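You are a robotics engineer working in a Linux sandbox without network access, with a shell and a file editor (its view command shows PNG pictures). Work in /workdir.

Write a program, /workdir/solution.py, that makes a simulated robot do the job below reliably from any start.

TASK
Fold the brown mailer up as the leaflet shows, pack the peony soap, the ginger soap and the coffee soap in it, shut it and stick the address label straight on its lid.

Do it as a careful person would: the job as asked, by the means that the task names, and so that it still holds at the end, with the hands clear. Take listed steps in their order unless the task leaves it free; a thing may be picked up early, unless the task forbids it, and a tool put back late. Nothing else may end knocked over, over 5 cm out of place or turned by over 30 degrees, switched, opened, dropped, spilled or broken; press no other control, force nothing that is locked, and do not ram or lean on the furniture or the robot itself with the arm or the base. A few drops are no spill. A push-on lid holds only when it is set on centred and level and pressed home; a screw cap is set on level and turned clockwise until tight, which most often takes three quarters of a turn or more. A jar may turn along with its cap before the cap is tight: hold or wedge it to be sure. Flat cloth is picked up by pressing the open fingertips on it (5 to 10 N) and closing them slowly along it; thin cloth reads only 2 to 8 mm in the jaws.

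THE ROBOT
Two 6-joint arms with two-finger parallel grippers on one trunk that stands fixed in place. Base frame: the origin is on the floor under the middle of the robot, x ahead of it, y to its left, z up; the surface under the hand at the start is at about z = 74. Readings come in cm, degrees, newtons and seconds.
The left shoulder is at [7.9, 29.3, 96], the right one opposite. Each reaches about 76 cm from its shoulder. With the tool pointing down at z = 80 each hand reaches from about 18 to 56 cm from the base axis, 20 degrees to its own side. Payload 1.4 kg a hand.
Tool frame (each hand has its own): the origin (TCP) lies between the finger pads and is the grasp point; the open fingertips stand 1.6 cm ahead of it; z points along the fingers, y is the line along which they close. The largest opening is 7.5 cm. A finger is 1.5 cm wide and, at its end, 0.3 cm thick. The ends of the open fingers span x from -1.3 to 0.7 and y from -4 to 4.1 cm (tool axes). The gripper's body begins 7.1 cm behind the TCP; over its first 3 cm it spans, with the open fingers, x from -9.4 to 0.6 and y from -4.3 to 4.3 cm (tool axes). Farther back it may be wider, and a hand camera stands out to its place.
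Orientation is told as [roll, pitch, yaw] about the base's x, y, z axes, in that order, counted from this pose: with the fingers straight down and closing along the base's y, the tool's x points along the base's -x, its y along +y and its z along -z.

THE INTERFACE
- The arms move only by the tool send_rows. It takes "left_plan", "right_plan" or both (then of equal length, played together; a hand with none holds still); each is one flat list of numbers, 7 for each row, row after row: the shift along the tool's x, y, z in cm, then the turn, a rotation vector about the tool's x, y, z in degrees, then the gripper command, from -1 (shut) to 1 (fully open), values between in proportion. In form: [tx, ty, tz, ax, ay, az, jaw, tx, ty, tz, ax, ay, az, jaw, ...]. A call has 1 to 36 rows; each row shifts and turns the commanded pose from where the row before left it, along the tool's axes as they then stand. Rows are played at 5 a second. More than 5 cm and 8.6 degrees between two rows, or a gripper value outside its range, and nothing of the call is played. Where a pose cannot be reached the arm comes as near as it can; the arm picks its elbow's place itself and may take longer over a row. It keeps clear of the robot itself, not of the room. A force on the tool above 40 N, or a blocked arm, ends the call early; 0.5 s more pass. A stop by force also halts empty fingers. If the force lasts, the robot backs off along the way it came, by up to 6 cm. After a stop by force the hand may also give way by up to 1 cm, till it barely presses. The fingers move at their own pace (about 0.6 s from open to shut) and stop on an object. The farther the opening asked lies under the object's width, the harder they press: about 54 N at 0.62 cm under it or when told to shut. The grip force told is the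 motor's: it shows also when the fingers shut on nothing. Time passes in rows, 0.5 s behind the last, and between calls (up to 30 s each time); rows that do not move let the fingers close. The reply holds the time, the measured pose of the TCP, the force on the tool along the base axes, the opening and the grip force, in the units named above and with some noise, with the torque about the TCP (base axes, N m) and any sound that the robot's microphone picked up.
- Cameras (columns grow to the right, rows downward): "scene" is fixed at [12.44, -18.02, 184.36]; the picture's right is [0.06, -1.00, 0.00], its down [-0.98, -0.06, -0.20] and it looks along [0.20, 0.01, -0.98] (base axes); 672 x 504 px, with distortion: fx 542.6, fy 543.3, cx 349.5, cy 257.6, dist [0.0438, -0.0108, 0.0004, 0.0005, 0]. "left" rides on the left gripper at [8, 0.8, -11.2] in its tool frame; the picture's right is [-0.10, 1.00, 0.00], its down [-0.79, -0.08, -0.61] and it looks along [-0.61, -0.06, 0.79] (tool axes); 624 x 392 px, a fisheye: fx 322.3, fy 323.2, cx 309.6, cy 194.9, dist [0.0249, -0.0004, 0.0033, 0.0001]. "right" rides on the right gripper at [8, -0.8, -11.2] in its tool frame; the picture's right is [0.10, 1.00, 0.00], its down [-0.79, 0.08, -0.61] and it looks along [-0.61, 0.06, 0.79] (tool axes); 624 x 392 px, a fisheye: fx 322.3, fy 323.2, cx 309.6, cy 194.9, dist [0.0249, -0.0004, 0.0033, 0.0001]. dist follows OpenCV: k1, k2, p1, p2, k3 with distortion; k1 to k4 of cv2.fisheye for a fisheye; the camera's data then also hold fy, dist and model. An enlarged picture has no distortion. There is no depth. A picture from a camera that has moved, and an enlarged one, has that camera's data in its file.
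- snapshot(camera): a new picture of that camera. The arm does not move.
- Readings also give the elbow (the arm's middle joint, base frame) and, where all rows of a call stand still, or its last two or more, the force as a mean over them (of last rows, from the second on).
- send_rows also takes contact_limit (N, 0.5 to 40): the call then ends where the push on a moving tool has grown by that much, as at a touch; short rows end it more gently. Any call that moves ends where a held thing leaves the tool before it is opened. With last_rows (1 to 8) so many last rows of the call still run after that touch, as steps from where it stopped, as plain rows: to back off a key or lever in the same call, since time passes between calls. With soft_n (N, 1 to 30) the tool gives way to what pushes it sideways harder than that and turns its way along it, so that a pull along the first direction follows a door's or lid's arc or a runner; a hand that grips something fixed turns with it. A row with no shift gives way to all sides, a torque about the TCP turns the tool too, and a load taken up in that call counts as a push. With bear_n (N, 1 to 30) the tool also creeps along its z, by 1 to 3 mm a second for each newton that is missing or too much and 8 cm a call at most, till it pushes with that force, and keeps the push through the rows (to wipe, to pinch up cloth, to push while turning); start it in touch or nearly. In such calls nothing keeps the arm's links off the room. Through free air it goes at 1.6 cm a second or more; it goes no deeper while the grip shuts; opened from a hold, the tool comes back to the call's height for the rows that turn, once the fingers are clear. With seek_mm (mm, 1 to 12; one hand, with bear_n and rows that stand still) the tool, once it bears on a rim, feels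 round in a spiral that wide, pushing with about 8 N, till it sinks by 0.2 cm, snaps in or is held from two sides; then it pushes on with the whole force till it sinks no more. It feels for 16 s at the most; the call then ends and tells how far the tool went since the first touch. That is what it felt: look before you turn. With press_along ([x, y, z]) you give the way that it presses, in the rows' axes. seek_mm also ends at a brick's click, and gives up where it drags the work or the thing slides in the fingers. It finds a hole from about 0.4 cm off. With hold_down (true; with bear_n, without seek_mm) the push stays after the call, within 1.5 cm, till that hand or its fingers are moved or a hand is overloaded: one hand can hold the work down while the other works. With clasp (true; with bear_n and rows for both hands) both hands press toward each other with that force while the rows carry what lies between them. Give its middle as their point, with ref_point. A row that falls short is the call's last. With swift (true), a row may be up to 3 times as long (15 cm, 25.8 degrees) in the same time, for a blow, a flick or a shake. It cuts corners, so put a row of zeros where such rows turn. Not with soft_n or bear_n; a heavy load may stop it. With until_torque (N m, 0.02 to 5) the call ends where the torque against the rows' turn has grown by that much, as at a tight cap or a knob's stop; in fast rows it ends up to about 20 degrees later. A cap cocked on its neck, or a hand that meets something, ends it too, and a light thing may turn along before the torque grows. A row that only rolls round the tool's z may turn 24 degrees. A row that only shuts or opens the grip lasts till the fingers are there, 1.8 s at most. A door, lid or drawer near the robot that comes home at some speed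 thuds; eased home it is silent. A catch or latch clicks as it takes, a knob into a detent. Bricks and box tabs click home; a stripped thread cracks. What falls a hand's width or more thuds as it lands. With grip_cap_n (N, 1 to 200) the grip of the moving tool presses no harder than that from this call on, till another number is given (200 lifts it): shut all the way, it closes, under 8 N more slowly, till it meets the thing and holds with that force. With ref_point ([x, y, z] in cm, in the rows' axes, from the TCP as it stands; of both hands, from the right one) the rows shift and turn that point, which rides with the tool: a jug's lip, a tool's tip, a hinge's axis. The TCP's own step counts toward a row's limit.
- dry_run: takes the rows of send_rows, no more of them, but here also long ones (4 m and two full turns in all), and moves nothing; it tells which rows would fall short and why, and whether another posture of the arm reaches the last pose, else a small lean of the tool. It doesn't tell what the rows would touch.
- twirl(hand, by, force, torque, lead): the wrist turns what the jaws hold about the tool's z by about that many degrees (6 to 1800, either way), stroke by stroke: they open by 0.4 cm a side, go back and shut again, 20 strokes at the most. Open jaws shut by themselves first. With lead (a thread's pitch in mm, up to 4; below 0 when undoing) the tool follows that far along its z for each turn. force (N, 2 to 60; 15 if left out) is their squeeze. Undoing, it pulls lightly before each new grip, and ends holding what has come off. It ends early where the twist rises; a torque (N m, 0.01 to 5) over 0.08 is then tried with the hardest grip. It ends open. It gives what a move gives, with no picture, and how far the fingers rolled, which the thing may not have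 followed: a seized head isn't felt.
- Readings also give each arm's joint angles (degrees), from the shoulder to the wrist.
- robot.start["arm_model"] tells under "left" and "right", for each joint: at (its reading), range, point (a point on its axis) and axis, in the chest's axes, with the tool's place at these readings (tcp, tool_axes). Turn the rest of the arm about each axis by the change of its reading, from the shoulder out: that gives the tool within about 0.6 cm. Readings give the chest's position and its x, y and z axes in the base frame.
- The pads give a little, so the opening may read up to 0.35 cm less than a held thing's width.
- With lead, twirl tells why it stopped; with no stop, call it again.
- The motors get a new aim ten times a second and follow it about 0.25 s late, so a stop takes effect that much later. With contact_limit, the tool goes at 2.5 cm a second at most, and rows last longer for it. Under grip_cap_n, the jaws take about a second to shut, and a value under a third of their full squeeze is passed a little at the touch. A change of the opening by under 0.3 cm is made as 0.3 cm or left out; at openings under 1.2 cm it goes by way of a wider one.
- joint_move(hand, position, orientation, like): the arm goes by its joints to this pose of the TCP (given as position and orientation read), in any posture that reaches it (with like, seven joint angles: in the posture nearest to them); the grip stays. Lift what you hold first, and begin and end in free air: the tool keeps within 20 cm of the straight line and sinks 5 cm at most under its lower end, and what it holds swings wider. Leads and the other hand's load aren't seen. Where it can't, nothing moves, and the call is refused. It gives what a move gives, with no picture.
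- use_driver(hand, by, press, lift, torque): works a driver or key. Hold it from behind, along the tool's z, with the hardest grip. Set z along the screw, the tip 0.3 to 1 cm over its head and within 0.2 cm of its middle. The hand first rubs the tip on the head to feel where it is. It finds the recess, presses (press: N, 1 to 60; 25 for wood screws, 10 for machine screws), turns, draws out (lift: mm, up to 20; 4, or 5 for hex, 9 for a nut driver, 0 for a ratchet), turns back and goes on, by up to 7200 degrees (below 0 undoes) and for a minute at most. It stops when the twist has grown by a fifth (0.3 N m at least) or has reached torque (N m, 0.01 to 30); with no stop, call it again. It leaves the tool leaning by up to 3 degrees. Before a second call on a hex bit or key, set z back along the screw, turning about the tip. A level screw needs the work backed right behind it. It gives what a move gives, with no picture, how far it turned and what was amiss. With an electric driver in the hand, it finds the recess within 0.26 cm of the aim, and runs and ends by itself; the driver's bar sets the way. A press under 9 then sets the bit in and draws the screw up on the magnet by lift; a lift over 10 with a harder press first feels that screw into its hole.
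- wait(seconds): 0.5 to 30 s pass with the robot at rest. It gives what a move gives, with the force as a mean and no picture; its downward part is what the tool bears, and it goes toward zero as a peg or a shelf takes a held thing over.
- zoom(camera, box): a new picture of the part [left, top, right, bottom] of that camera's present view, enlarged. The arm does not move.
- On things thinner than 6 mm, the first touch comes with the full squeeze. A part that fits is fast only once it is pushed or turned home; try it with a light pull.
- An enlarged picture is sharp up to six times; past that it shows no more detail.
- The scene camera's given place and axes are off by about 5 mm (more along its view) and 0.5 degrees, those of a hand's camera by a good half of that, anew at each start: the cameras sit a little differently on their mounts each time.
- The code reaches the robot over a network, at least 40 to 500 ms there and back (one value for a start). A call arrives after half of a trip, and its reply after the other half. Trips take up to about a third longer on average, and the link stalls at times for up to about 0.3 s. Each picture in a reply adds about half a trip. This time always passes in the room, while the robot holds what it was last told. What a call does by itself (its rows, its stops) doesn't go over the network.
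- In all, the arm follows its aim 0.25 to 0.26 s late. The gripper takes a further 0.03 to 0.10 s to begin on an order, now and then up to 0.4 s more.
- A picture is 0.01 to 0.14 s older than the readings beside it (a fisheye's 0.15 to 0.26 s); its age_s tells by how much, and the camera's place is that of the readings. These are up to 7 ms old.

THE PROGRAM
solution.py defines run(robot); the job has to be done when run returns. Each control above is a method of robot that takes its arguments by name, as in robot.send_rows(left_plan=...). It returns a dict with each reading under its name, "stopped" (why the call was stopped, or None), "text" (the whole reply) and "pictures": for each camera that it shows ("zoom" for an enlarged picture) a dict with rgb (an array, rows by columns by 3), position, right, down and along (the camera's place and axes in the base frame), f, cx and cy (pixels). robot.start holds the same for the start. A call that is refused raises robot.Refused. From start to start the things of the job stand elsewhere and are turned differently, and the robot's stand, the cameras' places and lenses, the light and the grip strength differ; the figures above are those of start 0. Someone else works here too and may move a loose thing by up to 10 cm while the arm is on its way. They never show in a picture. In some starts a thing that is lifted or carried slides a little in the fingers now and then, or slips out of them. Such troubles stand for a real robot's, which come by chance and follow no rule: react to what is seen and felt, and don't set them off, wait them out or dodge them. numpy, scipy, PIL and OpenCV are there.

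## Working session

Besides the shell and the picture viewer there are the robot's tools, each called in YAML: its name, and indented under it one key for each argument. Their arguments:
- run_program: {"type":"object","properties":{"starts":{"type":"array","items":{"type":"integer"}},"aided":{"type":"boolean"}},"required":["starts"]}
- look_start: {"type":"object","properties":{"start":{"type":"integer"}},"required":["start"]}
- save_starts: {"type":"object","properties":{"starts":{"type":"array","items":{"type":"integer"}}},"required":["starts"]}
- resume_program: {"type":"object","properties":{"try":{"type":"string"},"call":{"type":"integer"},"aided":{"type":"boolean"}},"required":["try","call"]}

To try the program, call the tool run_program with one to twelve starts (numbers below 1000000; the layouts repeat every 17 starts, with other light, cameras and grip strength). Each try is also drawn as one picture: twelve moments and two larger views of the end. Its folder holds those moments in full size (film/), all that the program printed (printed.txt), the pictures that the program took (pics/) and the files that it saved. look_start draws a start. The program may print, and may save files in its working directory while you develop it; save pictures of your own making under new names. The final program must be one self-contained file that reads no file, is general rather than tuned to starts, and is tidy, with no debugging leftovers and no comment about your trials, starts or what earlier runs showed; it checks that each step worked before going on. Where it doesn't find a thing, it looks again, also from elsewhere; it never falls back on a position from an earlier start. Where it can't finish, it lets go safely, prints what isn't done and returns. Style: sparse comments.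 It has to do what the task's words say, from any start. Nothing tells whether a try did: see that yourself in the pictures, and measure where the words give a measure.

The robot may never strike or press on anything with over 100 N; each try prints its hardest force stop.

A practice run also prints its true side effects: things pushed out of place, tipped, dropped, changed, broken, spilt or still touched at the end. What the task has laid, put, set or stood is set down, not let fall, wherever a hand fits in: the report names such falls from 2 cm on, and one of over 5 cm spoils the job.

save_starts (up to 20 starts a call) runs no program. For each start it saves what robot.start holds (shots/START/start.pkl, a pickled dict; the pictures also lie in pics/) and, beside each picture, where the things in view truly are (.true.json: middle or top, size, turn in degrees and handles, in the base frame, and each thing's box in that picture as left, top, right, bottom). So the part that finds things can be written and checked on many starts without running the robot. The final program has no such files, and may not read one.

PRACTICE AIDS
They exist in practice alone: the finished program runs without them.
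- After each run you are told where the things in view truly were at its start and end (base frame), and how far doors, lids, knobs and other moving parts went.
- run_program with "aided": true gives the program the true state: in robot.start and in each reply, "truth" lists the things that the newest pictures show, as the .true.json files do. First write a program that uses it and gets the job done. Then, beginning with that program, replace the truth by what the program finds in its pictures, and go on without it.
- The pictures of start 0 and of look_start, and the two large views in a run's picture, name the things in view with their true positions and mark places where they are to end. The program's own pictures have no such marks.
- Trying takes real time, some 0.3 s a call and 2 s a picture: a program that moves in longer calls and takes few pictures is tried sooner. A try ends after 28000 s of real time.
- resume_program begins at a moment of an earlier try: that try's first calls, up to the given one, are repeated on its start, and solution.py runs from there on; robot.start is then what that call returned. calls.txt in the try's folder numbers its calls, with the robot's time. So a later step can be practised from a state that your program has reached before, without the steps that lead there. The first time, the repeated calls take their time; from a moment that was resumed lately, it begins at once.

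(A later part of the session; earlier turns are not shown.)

```bash
cd /workdir && ls -la . src exp runs | head -120 && wc -l src/*.py dev.py exp/h.py
```

```text
.:
total 220
drwxr-xr-x  9 agent agent  4096 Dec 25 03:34 .
drwxr-xr-x 22 root  root   4096 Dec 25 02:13 ..
drwxr-xr-x  2 agent agent  4096 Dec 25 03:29 __pycache__
-rw-r--r--  1 agent agent  1000 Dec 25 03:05 ana1.py
-rw-r--r--  1 agent agent   720 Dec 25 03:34 ana10.py
-rw-r--r--  1 agent agent  2925 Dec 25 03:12 ana2.py
-rw-r--r--  1 agent agent  1393 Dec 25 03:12 ana3.py
-rw-r--r--  1 agent agent   781 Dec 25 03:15 ana4.py
-rw-r--r--  1 agent agent  2525 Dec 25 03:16 ana5.py
-rw-r--r--  1 agent agent   884 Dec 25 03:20 ana6.py
-rw-r--r--  1 agent agent  1415 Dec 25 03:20 ana7.py
-rw-r--r--  1 agent agent   842 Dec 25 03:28 ana8.py
-rw-r--r--  1 agent agent   898 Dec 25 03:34 ana9.py
-rwxr-xr-x  1 agent agent   276 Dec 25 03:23 build.sh
-rw-r--r--  1 agent agent  2381 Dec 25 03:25 dev.py
drwxr-xr-x  2 agent agent  4096 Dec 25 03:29 exp
-rw-r--r--  1 agent agent   615 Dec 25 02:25 mont.py
-rw-r--r--  1 agent agent   240 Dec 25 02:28 off.py
drwxr-xr-x  2 agent agent  4096 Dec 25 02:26 pics
-rw-r--r--  1 agent agent 58131 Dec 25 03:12 pnp.pkl
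-rw-r--r--  1 agent agent  2024 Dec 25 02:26 rect0.py
-rw-r--r--  1 agent agent    22 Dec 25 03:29 resume.txt
drwxr-xr-x 23 agent agent  4096 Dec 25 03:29 runs
drwxr-xr-x 19 agent agent  4096 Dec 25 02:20 shots
-rw-r--r--  1 agent agent 42028 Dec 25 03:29 solution.py
drwxr-xr-x  2 agent agent  4096 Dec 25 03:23 src
drwxr-xr-x  3 agent agent  4096 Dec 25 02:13 start0
-rw-r--r--  1 agent agent   353 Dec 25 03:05 t1.py
-rw-r--r--  1 agent agent   147 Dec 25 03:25 t2.py
-rw-r--r--  1 agent agent   832 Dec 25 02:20 tab.py

exp:
total 48
drwxr-xr-x 2 agent agent 4096 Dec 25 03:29 .
drwxr-xr-x 9 agent agent 4096 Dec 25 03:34 ..
-rw-r--r-- 1 agent agent 1038 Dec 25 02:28 e1.py
-rw-r--r-- 1 agent agent 1001 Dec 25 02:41 e2.py
-rw-r--r-- 1 agent agent 2143 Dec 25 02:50 e3.py
-rw-r--r-- 1 agent agent 1065 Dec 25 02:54 e4.py
-rw-r--r-- 1 agent agent 1118 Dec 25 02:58 e5.py
-rw-r--r-- 1 agent agent 1085 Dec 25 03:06 e6.py
-rw-r--r-- 1 agent agent 1217 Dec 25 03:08 e7.py
-rw-r--r-- 1 agent agent 1114 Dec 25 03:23 e8.py
-rw-r--r-- 1 agent agent 1396 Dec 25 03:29 e9.py
-rw-r--r-- 1 agent agent 2673 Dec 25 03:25 h.py

runs:
total 92
drwxr-xr-x 23 agent agent 4096 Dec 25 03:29 .
drwxr-xr-x  9 agent agent 4096 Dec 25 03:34 ..
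drwxr-xr-x  4 agent agent 4096 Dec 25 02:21 002_start0
drwxr-xr-x  4 agent agent 4096 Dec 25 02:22 003_start0
drwxr-xr-x  4 agent agent 4096 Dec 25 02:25 004_start0
drwxr-xr-x  4 agent agent 4096 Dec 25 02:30 005_start16
drwxr-xr-x  4 agent agent 4096 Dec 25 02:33 006_start7
drwxr-xr-x  4 agent agent 4096 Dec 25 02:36 007_start7
drwxr-xr-x  4 agent agent 4096 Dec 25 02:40 008_start7
drwxr-xr-x  4 agent agent 4096 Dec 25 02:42 009_start7
drwxr-xr-x  4 agent agent 4096 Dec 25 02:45 010_start7
drwxr-xr-x  4 agent agent 4096 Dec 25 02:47 011_start7
drwxr-xr-x  4 agent agent 4096 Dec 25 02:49 012_start7
drwxr-xr-x  4 agent agent 4096 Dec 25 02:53 013_start7
drwxr-xr-x  4 agent agent 4096 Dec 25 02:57 014_start7
drwxr-xr-x  4 agent agent 4096 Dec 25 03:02 015_start10
drwxr-xr-x  4 agent agent 4096 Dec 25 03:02 015_start3
drwxr-xr-x  4 agent agent 4096 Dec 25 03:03 015_start7
drwxr-xr-x  4 agent agent 4096 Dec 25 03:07 016_start7
drwxr-xr-x  4 agent agent 4096 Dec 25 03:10 017_start7
drwxr-xr-x  4 agent agent 4096 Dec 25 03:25 018_start7
drwxr-xr-x  4 agent agent 4096 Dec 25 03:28 019_start7
drwxr-xr-x  4 agent agent 4096 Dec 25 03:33 020_start7

src:
total 56
drwxr-xr-x 2 agent agent  4096 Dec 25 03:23 .
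drwxr-xr-x 9 agent agent  4096 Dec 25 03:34 ..
-rw-r--r-- 1 agent agent  2039 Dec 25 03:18 a_geom.py
-rw-r--r-- 1 agent agent  2542 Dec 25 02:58 b_camera.py
-rw-r--r-- 1 agent agent 10468 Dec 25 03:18 c_robot.py
-rw-r--r-- 1 agent agent  5757 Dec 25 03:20 d_mailer.py
-rw-r--r-- 1 agent agent 12653 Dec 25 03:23 e_track.py
-rw-r--r-- 1 agent agent  2119 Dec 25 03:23 h_job.py
  113 src/a_geom.py
   55 src/b_camera.py
  232 src/c_robot.py
  130 src/d_mailer.py
  244 src/e_track.py
   56 src/h_job.py
   32 dev.py
   47 exp/h.py
  909 total
```

```bash
cd /workdir && cat src/a_geom.py src/b_camera.py src/c_robot.py
```

```text
import re

import cv2
import numpy as np
from scipy import ndimage, optimize
from scipy.spatial.transform import Rotation

HANDS = ("left", "right")
SIDE = {"left": 1.0, "right": -1.0}
OTHER = {"left": "right", "right": "left"}
TOOL_DOWN = np.diag([-1.0, 1.0, -1.0])
EX, EY, EZ = np.eye(3)
TABLE = 74.0
OPEN = 7.5


class Failed(Exception):
    pass


def vec(*a):
    return np.array(a, float)


def norm(v):
    return np.linalg.norm(v, axis=-1)


def unit(v):
    v = np.asarray(v, float)
    return v / np.maximum(norm(v), 1e-12)[..., None]


def dot(a, b):
    return np.sum(a * b, axis=-1)


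def sin(a):
    return np.sin(np.radians(a))


def cos(a):
    return np.cos(np.radians(a))


def atan2(y, x):
    return np.degrees(np.arctan2(y, x))


def wrap(a, period=360.0):
    return (a + period / 2) % period - period / 2


def from_rotvec(v):
    return cv2.Rodrigues(np.radians(np.asarray(v, float)))[0]


def rot(axis, angle):
    return from_rotvec(unit(axis) * angle)


def rotvec(R):
    return Rotation.from_matrix(R).as_rotvec(degrees=True)


def pose(p=(0, 0, 0), R=None):
    T = np.eye(4)
    T[:3, 3] = p
    if R is not None:
        T[:3, :3] = R
    return T


def inv(T):
    return pose(-T[:3, :3].T @ T[:3, 3], T[:3, :3].T)


def apply(T, P):
    return np.asarray(P, float) @ T[:3, :3].T + T[:3, 3]


def turn_about(point, axis, angle):
    R = rot(axis, angle)
    return pose(point - R @ np.asarray(point, float), R)


def shifted(T, d):
    return pose(T[:3, 3] + d, T[:3, :3])


def nudged(T, twist):
    """T shifted and turned about its own origin, along the base axes."""
    return pose(T[:3, 3] + twist[:3], from_rotvec(twist[3:]) @ T[:3, :3])


def twist_between(A, B):
    return np.r_[B[:3, 3] - A[:3, 3], rotvec(B[:3, :3] @ A[:3, :3].T)]


def blend(A, B, s):
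    return nudged(A, s * twist_between(A, B))


def gap(A, B):
    return norm(twist_between(A, B).reshape(2, 3))


def heading(T):
    return atan2(T[1, 0], T[0, 0])


def on_table(x, y, turn):
    return pose((x, y, TABLE), rot(EZ, turn))


class Camera:
    """A picture with its lens model; T is the camera's pose (right, down, along)."""

    def __init__(self, picture):
        self.rgb = picture["rgb"]
        u, _, v = np.linalg.svd(np.array([picture["right"], picture["down"], picture["along"]]).T)
        self.T = pose(picture["position"], u @ v)
        self.f = vec(picture["f"], picture.get("fy", picture["f"]))
        self.c = vec(picture["cx"], picture["cy"])
        self.fisheye = picture.get("model") == "fisheye"
        self.dist = np.array(picture.get("dist", np.zeros(5)), float)
        self.size = vec(self.rgb.shape[1], self.rgb.shape[0])

    def pixels(self, P):
        """Pixels of points given in the camera's own frame."""
        k = self.dist
        if self.fisheye:
            r = np.maximum(np.hypot(P[..., 0], P[..., 1]), 1e-9)
            t = np.arctan2(r, P[..., 2])
            t2 = t * t
            xy = P[..., :2] * (t * (1 + t2 * (k[0] + t2 * (k[1] + t2 * (k[2] + t2 * k[3])))) / r)[..., None]
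        else:
            xy = np.clip(P[..., :2] / np.maximum(P[..., 2:], 1e-3), -1.3, 1.3)
            x, y = xy[..., 0], xy[..., 1]
            r2 = x * x + y * y
            g = 1 + r2 * (k[0] + r2 * (k[1] + r2 * k[4]))
            xy = np.stack([x * g + 2 * k[2] * x * y + k[3] * (r2 + 2 * x * x),
                           y * g + k[2] * (r2 + 2 * y * y) + 2 * k[3] * x * y], -1)
        return xy * self.f + self.c

    def project(self, P):
        return self.pixels(apply(inv(self.T), P))

    def inside(self, uv, border=2):
        return np.all((uv >= border) & (uv <= self.size - 1 - border), -1)

    def rays(self, uv):
        """Unit rays through pixels, in the camera's own frame."""
        K = np.array([[self.f[0], 0, self.c[0]], [0, self.f[1], self.c[1]], [0, 0, 1]])
        undistort = cv2.fisheye.undistortPoints if self.fisheye else cv2.undistortPoints
        xy = undistort(np.asarray(uv, float).reshape(-1, 1, 2), K, self.dist)[:, 0]
        d = np.column_stack([xy, np.ones(len(xy))])
        return d / np.linalg.norm(d, axis=1, keepdims=True)

    def on_plane(self, uv, z):
        d = self.rays(uv) @ self.T[:3, :3].T
        return self.T[:3, 3] + d * ((z - self.T[2, 3]) / d[:, 2:])

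    def sample(self, P, image=None):
        """The picture resampled at a grid of points, and where that grid is in view."""
        uv = self.project(P).astype(np.float32)
        image = self.rgb if image is None else image
        return cv2.remap(image, uv[..., 0], uv[..., 1], cv2.INTER_LINEAR), self.inside(uv)


class Kinematics:
    """Closed-form inverse kinematics of one arm, from the robot's own arm model."""

    def __init__(self, model, chest):
        keep = [0, 1, 3, 4, 5, 6]
        self.q0 = np.array(model["at"])[keep]
        self.range = np.array(model["range"])[keep]
        self.point = np.array(model["point"])[keep] + chest
        self.axis = unit(np.array(model["axis"])[keep])
        u, _, v = np.linalg.svd(np.array(model["tool_axes"]).T)
        self.tool0 = pose(np.array(model["tcp"]) + chest, u @ v)
        p, a = self.point, self.axis
        wrist = p[4] + a[4] * ((p[5] - p[4]) @ a[4])
        self.wrist_in_tool = apply(inv(self.tool0), wrist)
        self.radial0 = np.cross(a[1], EZ)
        flat = [vec((x - p[0]) @ self.radial0, x[2]) for x in (p[1], p[2], p[3], wrist)]
        self.shoulder = flat[0]
        links = np.diff(flat, axis=0)
        self.length = norm(links)
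        self.slope0 = atan2(links[:, 1], links[:, 0])

    def frames(self, q):
        T, out = np.eye(4), []
        for p, a, d in zip(self.point, self.axis, q - self.q0):
            T = T @ turn_about(p, a, d)
            out.append(T)
        return np.array(out)

    def tool(self, q):
        return self.frames(q)[-1] @ self.tool0

    def joints(self, q):
        """A point on each joint's axis, the axes, and the tool's pose."""
        F = self.frames(q)
        R = F[:, :3, :3]
        return dot(R, self.point[:, None]) + F[:, :3, 3], dot(R, self.axis[:, None]), F[-1] @ self.tool0

    def solve(self, T):
        w = apply(T, self.wrist_in_tool) - self.point[0] * (1, 1, 0)
        radial = unit(w * (1, 1, 0))
        slope3 = atan2(T[2, 2], T[:3, 2] @ radial)
        d = vec(w @ radial, w[2]) - self.length[2] * vec(cos(slope3), sin(slope3)) - self.shoulder
        a, b, c = self.length[0], self.length[1], norm(d)
        slack = a + b - c
        c = min(c, a + b - 1e-6)
        line = atan2(d[1], d[0])
        slope1 = line + np.degrees(np.arccos(np.clip((a * a + c * c - b * b) / (2 * a * c), -1, 1)))
        slope2 = line - np.degrees(np.arccos(np.clip((b * b + c * c - a * a) / (2 * b * c), -1, 1)))
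        sink = wrap(self.slope0 - (slope1, slope2, slope3))
        swing = atan2(self.radial0[0] * radial[1] - self.radial0[1] * radial[0], self.radial0 @ radial)
        q = self.q0 + (swing * self.axis[0][2], sink[0], sink[1] - sink[0], wrap(sink[2] - sink[1]), 0, 0)
        for j, k in ((4, 2), (5, 0)):
            F = self.frames(q)[-1]
            n, have, want = F[:3, :3] @ self.axis[j], (F @ self.tool0)[:3, k], T[:3, k]
            q[j] += atan2(np.linalg.det([n, have, want]), have @ want - (have @ n) * (want @ n))
        q[5] = wrap(q[5])
        return q, slack

    def margin(self, T):
        """Degrees to the nearest joint limit; below zero the pose is out of reach."""
        q, slack = self.solve(T)
        return min(np.min(q - self.range[:, 0]), np.min(self.range[:, 1] - q), 10 * (slack - 0.5))


def read_pose(reply, hand):
    R = Rotation.from_euler("xyz", reply[hand + "_orientation"], degrees=True).as_matrix()
    return pose(reply[hand + "_position"], R @ TOOL_DOWN)


def screw(axis, point, origin):
    """Twist about origin of a one-degree turn about each given line."""
    axis = np.atleast_2d(axis)
    return np.hstack([np.radians(np.cross(axis, origin - point)), axis]).T


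def slide(direction):
    direction = np.atleast_2d(direction)
    return np.hstack([direction, 0 * direction]).T


class Arm:
    """One arm: where it truly is, given its readings, and what to command to get it somewhere."""

    LAG = vec(0.32, 1.13, 0.87, 0.67, 0.6, 0.63)
    PLAY = vec(0.22, 0.08, 0.06, 0.0, 0.08, 0.1)
    # Joint offsets, sag, link lengths, base shift, tool shift, passing error, camera mount.
    SPREAD = np.r_[1.3, 2.0, 2.5, 2.5, 2.0, 3.0, [0.7] * 3, [0.2] * 3, [0.5] * 3, [0.1] * 3,
                   [0.07] * 3, [0.15] * 3, [0.17] * 3, [0.2] * 3]
    PASSING, MOUNT = slice(18, 24), slice(24, 30)

    def __init__(self, name, start):
        self.name = name
        self.kin = Kinematics(start["arm_model"][name], np.array(start["chest position"]))
        self.error = np.zeros(len(self.SPREAD))
        self.aim = self.read = read_pose(start, name)
        self.eye = inv(self.read) @ Camera(start["pictures"][name]).T
        self.q = self.want = self.kin.solve(self.read)[0]
        self.way = np.zeros(6)
        self.trim = np.zeros(6)
        self.goal = self.read
        self.jaw = self.width = OPEN
        self.force = np.zeros(3)

    def model(self, q, way, with_slopes=False):
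        e = self.error
        points, axes, T = self.kin.joints(q)
        load = np.cross(apply(T, (-3, 0, -10)) - points[1:4], -EZ) @ axes[1] / 30
        points, axes, T = self.kin.joints(q + e[:6] + np.r_[0, e[6:9] * load, 0, 0] - self.PLAY * way)
        shifts = slide(np.vstack([unit(np.diff(points[1:5], axis=0)), np.eye(3), T[:3, :3].T]))
        true = nudged(T, shifts @ e[9:18] + e[self.PASSING])
        if not with_slopes:
            return true
        turns = screw(axes, points, T[:3, 3])
        return true, np.hstack([turns, turns[:, 1:4] * load, shifts, np.eye(6)])

    def camera_pose(self, q):
        """The hand camera's true pose, and how its twist depends on the arm's errors."""
        T, slopes = self.model(q, self.push(), True)
        C = T @ nudged(self.eye, self.error[self.MOUNT])
        carry = np.hstack([slide(np.eye(3)), screw(np.eye(3), T[:3, 3], C[:3, 3])])
        return C, np.hstack([carry @ slopes, np.kron(np.eye(2), T[:3, :3])])

    def push(self):
        return np.tanh((self.kin.solve(self.aim)[0] - self.q) / 0.3)

    @property
    def at(self):
        return self.model(self.q, self.push())

    def update(self, reply):
        self.read = read_pose(reply, self.name)
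        self.q = self.kin.solve(self.read)[0]
        self.width = reply[self.name + "_width"]
        self.force = np.array(reply[self.name + "_wrist_force"])

    def reading_for(self, T, way):
        guess = T
        for _ in range(3):
            q = self.kin.solve(guess)[0]
            guess = guess @ inv(self.model(q, way)) @ T
        return guess

    def margin(self, T):
        return self.kin.margin(self.reading_for(T, 0.0))

    def rows(self, steps):
        """Commanded poses for true poses; each joint is led by what its friction holds it back."""
        out, want, way = [], self.want, self.way
        for T, jaw in steps:
            q = self.kin.solve(self.reading_for(T, 0.0))[0]
            way = np.clip(way + (q - want) / 0.15, -1, 1)
            want = q
            led = np.clip(q + (self.LAG + self.PLAY) * way + self.trim, *(self.kin.range + (0.3, -0.3)).T)
            out.append((self.kin.tool(led), jaw, T, want, way))
        return out

    def let_be(self):
        self.aim, self.want, self.way = self.read, self.q, np.zeros(6)
        self.goal = self.at


class Arms:
    """Turns paths of true hand poses into rows and keeps track of what was commanded."""

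    def __init__(self, robot):
        self.robot = robot
        self.reply = robot.start
        self.arm = {h: Arm(h, robot.start) for h in HANDS}
        self.sounds = ""

    def __getitem__(self, hand):
        return self.arm[hand]

    def note(self, reply):
        self.reply = reply
        self.sounds += " ".join(line for line in reply["text"].splitlines() if "sound" in line)
        for arm in self.arm.values():
            arm.update(reply)

    def play(self, steps, **options):
        """Plays (pose, opening) steps for one or both hands. Returns False where the call ended early."""
        rows = {h: self[h].rows(s) for h, s in steps.items()}
        fine, last = [], {h: self[h].aim for h in rows}
        for row in zip(*rows.values()):
            far = np.max([gap(last[h], r[0]) for h, r in zip(rows, row)], axis=0)
            n = int(max(1, np.ceil(far[0] / 4.9), np.ceil(far[1] / 8.5)))
            fine += [{h: (blend(last[h], r[0], (i + 1) / n), *r[1:]) for h, r in zip(rows, row)} for i in range(n)]
            last = {h: r[0] for h, r in zip(rows, row)}
        for first in range(0, len(fine), 36):
            part, plans = fine[first:first + 36], {}
            for h in rows:
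                aims = [self[h].aim] + [row[h][0] for row in part]
                plans[h + "_plan"] = []
                for before, after, row in zip(aims, aims[1:], part):
                    step = inv(before) @ after
                    numbers = [*step[:3, 3], *rotvec(step[:3, :3]), np.clip(2 * row[h][1] / OPEN - 1, -1, 1)]
                    plans[h + "_plan"] += [round(float(x), 4) for x in numbers]
            reply = self.robot.send_rows(**plans, **options)
            ended = re.search(r"(?:as far as the arm can:|stopped in) row (\d+)", reply["text"])
            for h, row in part[min(int(ended.group(1)), len(part)) - 1 if ended else -1].items():
                self[h].aim, self[h].jaw, self[h].goal, self[h].want, self[h].way = row
            self.note(reply)
            if "now the measured one" in reply["text"]:
                for h in rows:
                    self[h].let_be()
            if ended or reply["stopped"]:
                return False
        return True

    def move(self, paths, speed=20.0, spin=40.0, rest=0, **options):
        """Moves hands in step through lists of poses, or of (pose, opening) pairs."""
        paths = {h: p if isinstance(p, list) else [p] for h, p in paths.items()}
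        last = {h: (self[h].goal, self[h].jaw) for h in paths}
        steps = {h: [] for h in paths}
        for k in range(max(map(len, paths.values()))):
            goals = {h: p[min(k, len(p) - 1)] for h, p in paths.items()}
            goals = {h: g if isinstance(g, tuple) else (g, last[h][1]) for h, g in goals.items()}
            far = np.max([gap(last[h][0], goals[h][0]) for h in paths], axis=0)
            n = int(max(1, np.ceil(5 * far[0] / speed - 0.05), np.ceil(5 * far[1] / spin - 0.05)))
            for h in paths:
                (A, a), (B, b) = last[h], goals[h]
                steps[h] += [(blend(A, B, s), a + s * (b - a)) for s in np.arange(1, n + 1) / n]
            last = goals
        return self.play({h: s + s[-1:] * rest for h, s in steps.items()}, **options)

    def grip(self, openings, **options):
        self.play({h: [(self[h].goal, w)] for h, w in openings.items()}, **options)

    def wait(self, seconds):
        self.note(self.robot.wait(seconds=seconds))
```

```bash
cd /workdir && cat src/d_mailer.py src/e_track.py src/h_job.py
```

```text
# The blank in its own frame (cm): origin under the middle of the base, x toward the lid, y to the left.
CARD = 0.28
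HALF_X, HALF_Y, WALL = 5.9, 10.8, 6.75
LID_X, TUCK_X, TUCK_END = 12.65, 24.15, 30.3
TOP_Y, INNER_Y, INNER_END = 17.65, 18.35, 24.82
EAR_Y, EAR_END, WING_Y, WING_END = 10.5, 15.95, 9.73, 15.57


def blank_panels():
    """name: (parent, point on the crease, crease axis, outline)."""
    def both(half):
        return half + [(x, -y) for x, y in half[::-1]]

    notch = [(-12.63 + 1.07 * sin(a), 1.07 * cos(a)) for a in (0, 25, 50, 77)]
    panels = {
        "base": (None, None, None, both([(-HALF_X, HALF_Y), (HALF_X, HALF_Y)])),
        "front": ("base", (-HALF_X, 0), EY, both([(-HALF_X, EAR_Y), (-12.63, EAR_Y)] + notch)),
        "back": ("base", (HALF_X, 0), -EY, both([(HALF_X, EAR_Y), (LID_X, EAR_Y)])),
        "lid": ("back", (LID_X, 0), -EY, both([(LID_X, WING_Y), (TUCK_X, WING_Y)])),
        "tuck": ("lid", (TUCK_X, 0), -EY,
                 both([(TUCK_X, 9.22), (28.1, 9.22), (28.95, 9.05), (29.65, 8.58), (30.13, 7.87), (TUCK_END, 7.0)])),
    }
    ear = [(6.17, EAR_Y), (6.17, 15.55), (6.57, EAR_END), (10.85, EAR_END), (12.22, 13.5), (12.42, EAR_Y)]
    wing = [(12.95, WING_Y), (13.1, 10.75), (13.55, 11.8), (14.2, 12.7), (15.1, 13.65), (16.3, 14.6),
            (17.8, WING_END), (21.4, WING_END), (23.45, WING_Y)]
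    for hand, s in SIDE.items():
        def side(points):
            return [(x, s * y) for x, y in points]

        def strip(y0, x0, y1, x1):
            return side([(-x0, y0), (x0, y0), (x1, y1), (-x1, y1)])

        panels[hand + " outer"] = ("base", (0, s * HALF_Y), s * EX, strip(HALF_Y, 6.02, TOP_Y, 6.02))
        panels[hand + " top"] = (hand + " outer", (0, s * TOP_Y), s * EX, strip(TOP_Y, 5.62, INNER_Y, 5.6))
        panels[hand + " inner"] = (hand + " top", (0, s * INNER_Y), s * EX, strip(INNER_Y, 5.6, INNER_END, 5.33))
        panels[hand + " front ear"] = ("front", (0, s * EAR_Y), s * EX, side([(-x, y) for x, y in ear]))
        panels[hand + " back ear"] = ("back", (0, s * EAR_Y), s * EX, side(ear))
        panels[hand + " wing"] = ("lid", (0, s * WING_Y), s * EX, side(wing))
    return panels


PANELS = blank_panels()
NAMES = list(PANELS)
CREASES = NAMES[1:]


def fold(angles):
    """For each panel, the map from flat coordinates to the folded mailer's."""
    frames = {"base": np.eye(4)}
    for name in CREASES:
        parent, point, axis, _ = PANELS[name]
        frames[name] = frames[parent] @ turn_about(vec(*point, CARD / 2), axis, angles.get(name, 0.0))
    return frames


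def moved_by(name):
    return [] if name == "base" else [name] + moved_by(PANELS[name][0])


def sides_of(outline):
    """Start, end and outward normal of each side of a polygon."""
    a = np.array(outline, float)
    b = np.roll(a, -1, axis=0)
    t = unit(b - a) * np.sign(np.sum(a[:, 0] * b[:, 1] - a[:, 1] * b[:, 0]))
    return a, b, np.column_stack([t[:, 1], -t[:, 0]])


def panel_bounds():
    """Each panel's convex outline as rows of (normal, distance)."""
    bounds = np.tile(vec(0, 0, 1), (len(NAMES), 12, 1))
    for k, name in enumerate(NAMES):
        a, _, n = sides_of(cv2.convexHull(np.float32(PANELS[name][3]))[:, 0])
        bounds[k, :len(a)] = np.column_stack([n, dot(a, n)])
    return bounds


BOUNDS = panel_bounds()


def depth_in(points):
    """How far flat points (..., panel, 2) lie inside their panels."""
    return np.min(BOUNDS[..., 2] - dot(points[..., None, :], BOUNDS[..., :2]), axis=-1)


def edge_samples(step=0.7):
    """Points along all panel outlines: panel, place, outward normal, and the panel across a crease or -1."""
    rows = []
    for k, name in enumerate(NAMES):
        for a, b, n in zip(*sides_of(PANELS[name][3])):
            count = max(1, int(norm(b - a) / step))
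            for s in (np.arange(count) + 0.5) / count:
                p = a + s * (b - a)
                across = np.flatnonzero(depth_in(np.tile(p + 0.05 * n, (len(NAMES), 1))) > 0)
                rows.append((k, *p, 0, *n, 0, across[0] if len(across) else -1))
    rows = np.array(rows)
    return rows[:, 0].astype(int), rows[:, 1:4], rows[:, 4:7], rows[:, 7].astype(int)


EDGE_PANEL, EDGE_POINT, EDGE_NORMAL, EDGE_ACROSS = edge_samples()
CARRIES = np.array([[c in moved_by(name) for c in CREASES] for name in NAMES], float)


def hits(frames, eye, points):
    """For each ray from eye through a point and each panel: where it meets it, in units of the point's range."""
    back = np.array([inv(F) for F in frames])
    origin = back[:, :3, :3] @ eye + back[:, :3, 3]
    ray = np.einsum("kij,nj->nki", back[:, :3, :3], points - eye)
    t = (CARD / 2 - origin[:, 2]) / np.where(np.abs(ray[..., 2]) < 1e-9, 1e-9, ray[..., 2])
    inside = depth_in(origin[:, :2] + t[..., None] * ray[..., :2]) > 0
    return np.where(inside & (t > 0), t, np.inf)


def box_corners(x, y, z):
    return np.array([(a, b, c) for a in x for b in y for c in z], float)


def hand_parts(hand, opening):
    """The hand as convex pieces in its tool frame."""
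    finger = [(1.6, -0.4, 0.25), (0.0, -1.4, 0.45), (-1.7, -3.0, 0.7), (-5.5, -6.8, 2.3), (-7.1, -7.6, 2.3)]
    parts = []
    for s in (1, -1):
        rings = [box_corners((x, 0.65), (s * opening / 2, s * (opening / 2 + thick)), (z,)) for z, x, thick in finger]
        parts += [np.vstack(rings[:3]), np.vstack(rings[2:])]
    y = 0.8 * SIDE[hand]
    return parts + [box_corners((-9.4, 0.6), (-4.3, 4.3), (-7.1, -10.1)),
                    box_corners((-7.6, -1.2), (-3.2, 3.2), (-10.1, -20.0)),
                    np.vstack([box_corners((-1.5,), (-1.2, 1.2), (-11, -14)), box_corners((9,), (y - 1, y + 1), (-13, -15))]),
                    box_corners((6.3, 11.5), (y - 2.2, y + 2.2), (-10.2, -15.5))]


class View:
    """A picture prepared for finding card edges; source is the camera that took it."""

    def __init__(self, source, picture, arms):
        self.source = source
        self.camera = Camera(picture)
        self.given = self.camera.T
        self.q = arms[source].kin.solve(self.given @ inv(arms[source].eye))[0] if source in HANDS else None
        smooth = cv2.GaussianBlur(self.camera.rgb.astype(np.float32), (0, 0), 0.8)
        self.warm = (smooth[..., 0] - smooth[..., 2]) / (smooth.sum(axis=2) + 60)
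        self.light = np.log(smooth.sum(axis=2) + 40)
        self.hidden = None

    def mask_robot(self, arms, beyond):
        """Marks where the robot is in the picture, as far as it is nearer than beyond."""
        cam = self.camera
        mask = np.zeros(cam.rgb.shape[:2], np.uint8)
        for hand in HANDS:
            arm = arms[hand]
            T = arm.at if hand != self.source else cam.T @ inv(nudged(arm.eye, arm.error[Arm.MOUNT]))
            parts = [apply(T, part) for part in hand_parts(hand, arm.width)]
            if hand == self.source:
                parts = parts[:5]
            else:
                joints = arm.kin.joints(arm.q)[0]
                cube = box_corners(*[(-3.3, 3.3)] * 3)
                parts += [np.vstack([a + cube, b + cube]) for a, b in zip(joints[1:4], joints[2:5])]
            for part in parts:
                local = apply(inv(cam.T), np.vstack([part, (part[:, None] + part).reshape(-1, 3) / 2]))
                if local[:, 2].min() > -2 and norm(local).min() < beyond:
                    cv2.fillConvexPoly(mask, cv2.convexHull(np.int32(cam.pixels(local))), 1)
        self.hidden = cv2.dilate(mask, np.ones((7, 7), np.uint8))

    def along(self, image, uv, normal, offsets):
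        grid = np.float32(uv[:, None] + normal[:, None] * offsets[:, None])
        return cv2.remap(image, grid[..., 0], grid[..., 1], cv2.INTER_LINEAR, borderMode=cv2.BORDER_REPLICATE)


def find_fingertip(rgb, guess):
    """The pixel of a dark fingertip against a bright ground, or None."""
    u, v = np.int32(guess)
    patch = np.float32(rgb[v - 18:v + 26, u - 20:u + 20].max(axis=2))
    patch = cv2.resize(patch, None, fx=4, fy=4, interpolation=cv2.INTER_CUBIC)
    dark, bright = np.percentile(patch[-24:], 15), np.median(patch[:64])
    if bright < 1.8 * dark + 20:
        return None
    labels = cv2.connectedComponents(np.uint8(patch < (dark + bright) / 2))[1]
    ys, xs = np.nonzero(labels == np.bincount(labels[-16:].ravel(), minlength=2)[1:].argmax() + 1)
    end = ys < ys.min() + 16
    if ys.min() == 0 or np.ptp(xs[end]) > 40:
        return None
    return vec(u - 20, v - 18) + (vec(xs[end].mean(), ys.min()) + 0.5) / 4 - 0.5


def visible_edges(camera, place, angles):
    """The mailer's edges that a camera sees: pixel, normal, slopes of the pixel's offset, and their kind."""
    folded = fold(angles)
    frames = np.array([place @ folded[name] for name in NAMES])
    eye = camera.T[:3, 3]
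    R = frames[EDGE_PANEL, :3, :3]
    middle = dot(R, (EDGE_POINT + CARD / 2 * EZ)[:, None]) + frames[EDGE_PANEL, :3, 3]
    outward, up = dot(R, EDGE_NORMAL[:, None]), R[:, :, 2]
    facing = dot(unit(eye - middle), up)
    P = middle + up * np.sign(facing)[:, None] * CARD / 2
    uv = camera.project(P)
    keep = camera.inside(uv, 5) & (np.abs(facing) > 0.12) & ((P - eye) @ camera.T[:3, 2] > 2)
    index = np.flatnonzero(keep)
    t = hits(frames, eye, P[index] - 0.15 * outward[index])
    t[np.arange(len(index)), EDGE_PANEL[index]] = np.inf
    index = index[t.min(axis=1) > 1]
    P, uv, outward, up = P[index], uv[index], outward[index], up[index]
    tangent = unit(camera.project(P + 0.05 * np.cross(up, outward)) - uv)
    normal = tangent[:, ::-1] * (1, -1)
    normal *= np.sign(dot(normal, camera.project(P + 0.05 * outward) - uv))[:, None]
    push = np.column_stack([dot(camera.project(P + 0.02 * e) - uv, normal) / 0.02 for e in np.eye(3)])
    aside = unit(push)
    against_card = np.isfinite(hits(frames, eye, P + 0.5 * aside).min(axis=1))

    def turning(point, axes):
        return np.radians(np.cross(P - point, push) @ axes.T)

    creases = np.zeros((len(P), len(CREASES)))
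    for k, name in enumerate(CREASES):
        F = frames[k + 1]
        creases[:, k] = turning(apply(F, (*PANELS[name][1], CARD / 2)), F[:3, :3] @ PANELS[name][2])
    creases *= CARRIES[EDGE_PANEL[index]]
    slopes = np.hstack([push, turning(place[:3, 3], np.eye(3)), creases, -push, -turning(eye, np.eye(3))])
    across = EDGE_ACROSS[index]
    bend = dot(frames[across, :3, 2], up)
    useful = (across < 0) | (bend < 0.85)
    return uv[useful], normal[useful], slopes[useful], against_card[useful], index[useful]


def edge_strength(view, uv, normal, against_card, reach):
    """How much each offset along the normal looks like the expected edge."""
    offsets = np.arange(-reach - 1.5, reach + 1.6, 0.5)
    warm, light = (view.along(image, uv, normal, offsets) for image in (view.warm, view.light))
    cooler, darker = warm[:, :-6] - warm[:, 6:], light[:, :-6] - light[:, 6:]
    strength = np.where(against_card[:, None], np.abs(darker) / 0.25, cooler / 0.16)
    strength *= np.clip(warm[:, :-6] / 0.08, 0, 1)
    return offsets[3:-3], strength * (view.along(view.hidden, uv, normal, offsets[3:-3]) == 0)


class Tracker:
    """Kalman filter over the mailer's place and creases and the errors of the arms and cameras."""

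    PLACE, ANGLES, OWN = slice(0, 6), slice(6, 22), 22
    BLOCK = {"left": slice(22, 52), "right": slice(52, 82), "scene": slice(82, 88)}

    def __init__(self, arms):
        self.arms = arms
        self.place = on_table(0, 0, 0)
        self.angles = dict.fromkeys(CREASES, 0.0)
        self.scene_error = np.zeros(6)
        self.cov = np.diag(np.r_[2, 2, 0.01, 0.01, 0.01, 4, [0.1] * 16, Arm.SPREAD, Arm.SPREAD, [0.5] * 3, [0.4] * 3] ** 2)
        self.seen_from = {h: arms[h].q for h in HANDS}
        for hand in HANDS:
            q = arms[hand].kin.solve(pose((38, 12 * SIDE[hand], 82), TOOL_DOWN))[0]
            slopes = np.zeros((3, len(self.cov)))
            slopes[:, self.BLOCK[hand]][:, :24] = arms[hand].model(q, 0.0, True)[1][:3]
            self.measure(slopes, np.zeros(3), 0.45)

    def measure(self, slopes, surprise, sigma):
        gain = self.cov @ slopes.T @ np.linalg.inv(slopes @ self.cov @ slopes.T + sigma ** 2 * np.eye(len(slopes)))
        self.shift(gain @ surprise)
        self.cov -= gain @ slopes @ self.cov

    def shift(self, d):
        self.place = nudged(self.place, d[self.PLACE])
        self.angles = {name: self.angles[name] + x for name, x in zip(CREASES, d[self.ANGLES])}
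        self.scene_error += d[self.BLOCK["scene"]]
        for hand in HANDS:
            self.arms[hand].error += d[self.BLOCK[hand]]

    def forget(self, k, sigma):
        self.cov[k, :] = self.cov[:, k] = 0
        self.cov[k, k] = sigma ** 2

    def expect(self, angles, sigma):
        for name, angle in angles.items():
            self.angles[name] = float(angle)
            self.forget(6 + CREASES.index(name), sigma)

    def may_have_moved(self, far, turn):
        self.cov[[0, 1, 5], [0, 1, 5]] += vec(far, far, turn) ** 2

    def age(self, hand):
        """The part of an arm's error that its model doesn't cover fades as the arm moves on."""
        arm, first = self.arms[hand], self.BLOCK[hand].start
        k = np.arange(first, first + 30)[Arm.PASSING]
        keep = 0.9 * np.exp(-norm(arm.q - self.seen_from[hand]) / 60)
        arm.error[Arm.PASSING] *= keep
        self.cov[k, :] *= keep
        self.cov[:, k] *= keep
        self.cov[k, k] += (1 - keep ** 2) * Arm.SPREAD[Arm.PASSING] ** 2
        self.seen_from[hand] = arm.q

    def fit_mount(self, hand, views):
        """Places the hand's camera by where the open fingertips appear in its pictures."""
        arm, cam = self.arms[hand], views[0].camera
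        columns = np.arange(len(self.cov))[self.BLOCK[hand]][Arm.MOUNT]
        for tip in (vec(0.6, 3.98, 1.6), vec(0.6, -3.98, 1.6)):
            def pixel(change):
                return cam.pixels(apply(inv(nudged(arm.eye, arm.error[Arm.MOUNT] + change)), tip))

            found = [find_fingertip(view.camera.rgb, pixel(0)) for view in views]
            found = [uv for uv in found if uv is not None and norm(uv - pixel(0)) < 17]
            if found:
                slopes = np.zeros((2, len(self.cov)))
                slopes[:, columns] = np.transpose([(pixel(0.01 * e) - pixel(0)) / 0.01 for e in np.eye(6)])
                self.measure(slopes, np.median(found, axis=0) - pixel(0), 0.8)

    def camera_pose(self, view):
        if view.source == "scene":
            return nudged(view.given, self.scene_error), np.eye(6)
        return self.arms[view.source].camera_pose(view.q)

    def fit(self, views):
        """Brings the estimate in line with the pictures. Returns the share of expected edges that were found."""
        for hand in {view.source for view in views} & set(HANDS):
            self.age(hand)
        G = [np.eye(self.OWN, len(self.cov))]
        poses = []
        for view in views:
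            T, slopes = self.camera_pose(view)
            G.append(np.zeros((6, len(self.cov))))
            G[-1][:, self.BLOCK[view.source]] = slopes
            poses.append(T)
            view.camera.T = T
            view.mask_robot(self.arms, norm(T[:3, 3] - self.place[:3, 3]) + 12)
        G = np.vstack(G)
        prior = G @ self.cov @ G.T + 1e-4 * np.eye(len(G))
        y, info, found = self.align(views, poses, prior)
        gain = self.cov @ G.T @ np.linalg.inv(prior)
        self.shift(gain @ y)
        targets = [nudged(T, d) for T, d in zip(poses, y[self.OWN:].reshape(-1, 6))]
        left = [twist_between(self.camera_pose(view)[0], T) for view, T in zip(views, targets)]
        self.shift(gain @ np.concatenate([np.zeros(self.OWN), *left]))
        self.cov -= gain @ (prior - np.linalg.inv(info)) @ gain.T
        self.cov = (self.cov + self.cov.T) / 2
        for view in views:
            view.camera.T = self.camera_pose(view)[0]
        return found

    def align(self, views, poses, prior):
        y, stiff = np.zeros(len(prior)), np.linalg.inv(prior)
        for trust in (1, 0.8, 0.6, 0.4, 0.25, 0.12, 0.05, 0, 0):
            place = nudged(self.place, y[self.PLACE])
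            angles = {name: self.angles[name] + x for name, x in zip(CREASES, y[self.ANGLES])}
            rows = []
            for k, (view, T) in enumerate(zip(views, poses)):
                own = slice(self.OWN + 6 * k, self.OWN + 6 * k + 6)
                view.camera.T = nudged(T, y[own])
                uv, normal, slopes, against_card, index = visible_edges(view.camera, place, angles)
                if not len(uv):
                    continue
                J = np.zeros((len(uv), len(y)))
                J[:, :self.OWN], J[:, own] = slopes[:, :self.OWN], slopes[:, self.OWN:]
                spread = np.minimum(trust * np.sqrt(dot(J @ prior, J)), 22) + 1.3
                offsets, strength = edge_strength(view, uv, normal, against_card, np.ceil(2.2 * spread.max()))
                peaks = strength * (strength >= ndimage.maximum_filter1d(strength, 3, axis=1))
                score = np.minimum(peaks, 1.2) * np.exp(-0.35 * (offsets / spread[:, None]) ** 2)
                best = np.argmax(score * (np.abs(offsets) < 2.2 * spread[:, None]), axis=1)
                n = np.arange(len(uv))
                a, b, c = (strength[n, np.clip(best + i, 0, len(offsets) - 1)] for i in (-1, 0, 1))
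                d = offsets[best] + 0.25 * np.clip((c - a) / np.maximum(2 * b - a - c, 1e-6), -1, 1)
                weight = np.clip((peaks[n, best] - 0.2) / 0.6, 0, 1) * (np.abs(d) < 2.2 * spread)
                free = view.along(view.hidden, uv, normal, np.zeros(1))[:, 0] == 0
                rows.append((J[free], d[free], weight[free], spread[free], index[free]))
                view.last = uv[free], normal[free], d[free], weight[free]
            if not rows:
                return 0 * y, stiff, {}
            J, d, weight, spread, index = (np.concatenate(part) for part in zip(*rows))
            step = np.zeros(len(y))
            for _ in range(6):
                w = weight / (1 + ((d - J @ step) / (0.6 * spread)) ** 2) / (spread + 0.5) ** 2
                info = stiff + J.T @ (J * w[:, None])
                step = np.linalg.solve(info, J.T @ (w * d) - stiff @ y)
            y += step
        good = (weight > 0.2) & (np.abs(d - J @ step) < 1.5)
        panel = EDGE_PANEL[index]
        return y, info, {name: (int(good[panel == k].sum()), int(np.sum(panel == k))) for k, name in enumerate(NAMES)}


def facing(along, closing):
    """Tool axes for fingers that point along one direction and close along another."""
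    z = unit(along)
    y = unit(closing - z * dot(z, np.asarray(closing, float)))
    return np.column_stack([np.cross(y, z), y, z])


def tilted(yaw=0.0, lean=0.0, toward=0.0):
    """Tool axes: fingers down, turned by yaw, then leant so that they point toward a compass direction."""
    return rot(rot(EZ, toward) @ -EY, lean) @ rot(EZ, yaw) @ TOOL_DOWN


def tip_at(point, R, tip=(0.0, 0.0, 1.6)):
    """The tool pose with these axes that puts a point of the hand on the given point."""
    return pose(np.asarray(point, float) - R @ np.asarray(tip, float), R)


class Job:
    def __init__(self, robot):
        self.robot = robot
        self.arms = Arms(robot)
        self.track = Tracker(self.arms)
        self.scene = Camera(robot.start["pictures"]["scene"])

    @property
    def place(self):
        return self.track.place

    @property
    def angles(self):
        return self.track.angles

    def picture(self, source):
        if source in HANDS:
            return View(source, self.robot.snapshot(camera=source)["pictures"][source], self.arms)
        uv = self.scene.project(apply(self.place, box_corners((-14, 28), (-26, 26), (0, 16))))
        low, high = np.clip([uv.min(axis=0), uv.max(axis=0)], 0, self.scene.size).astype(int).tolist()
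        return View(source, self.robot.zoom(camera="scene", box=low + high)["pictures"]["zoom"], self.arms)

    def look(self, *sources):
        views = [self.picture(source) for source in sources]
        self.found = self.track.fit(views)
        return views

    def move(self, paths, **options):
        """Like Arms.move, with the poses given in the mailer's frame."""
        def placed(goal):
            return (self.place @ goal[0], goal[1]) if isinstance(goal, tuple) else self.place @ goal

        paths = {h: [placed(g) for g in (p if isinstance(p, list) else [p])] for h, p in paths.items()}
        return self.arms.move(paths, **options)

    def at(self, hand):
        return inv(self.place) @ self.arms[hand].at
```

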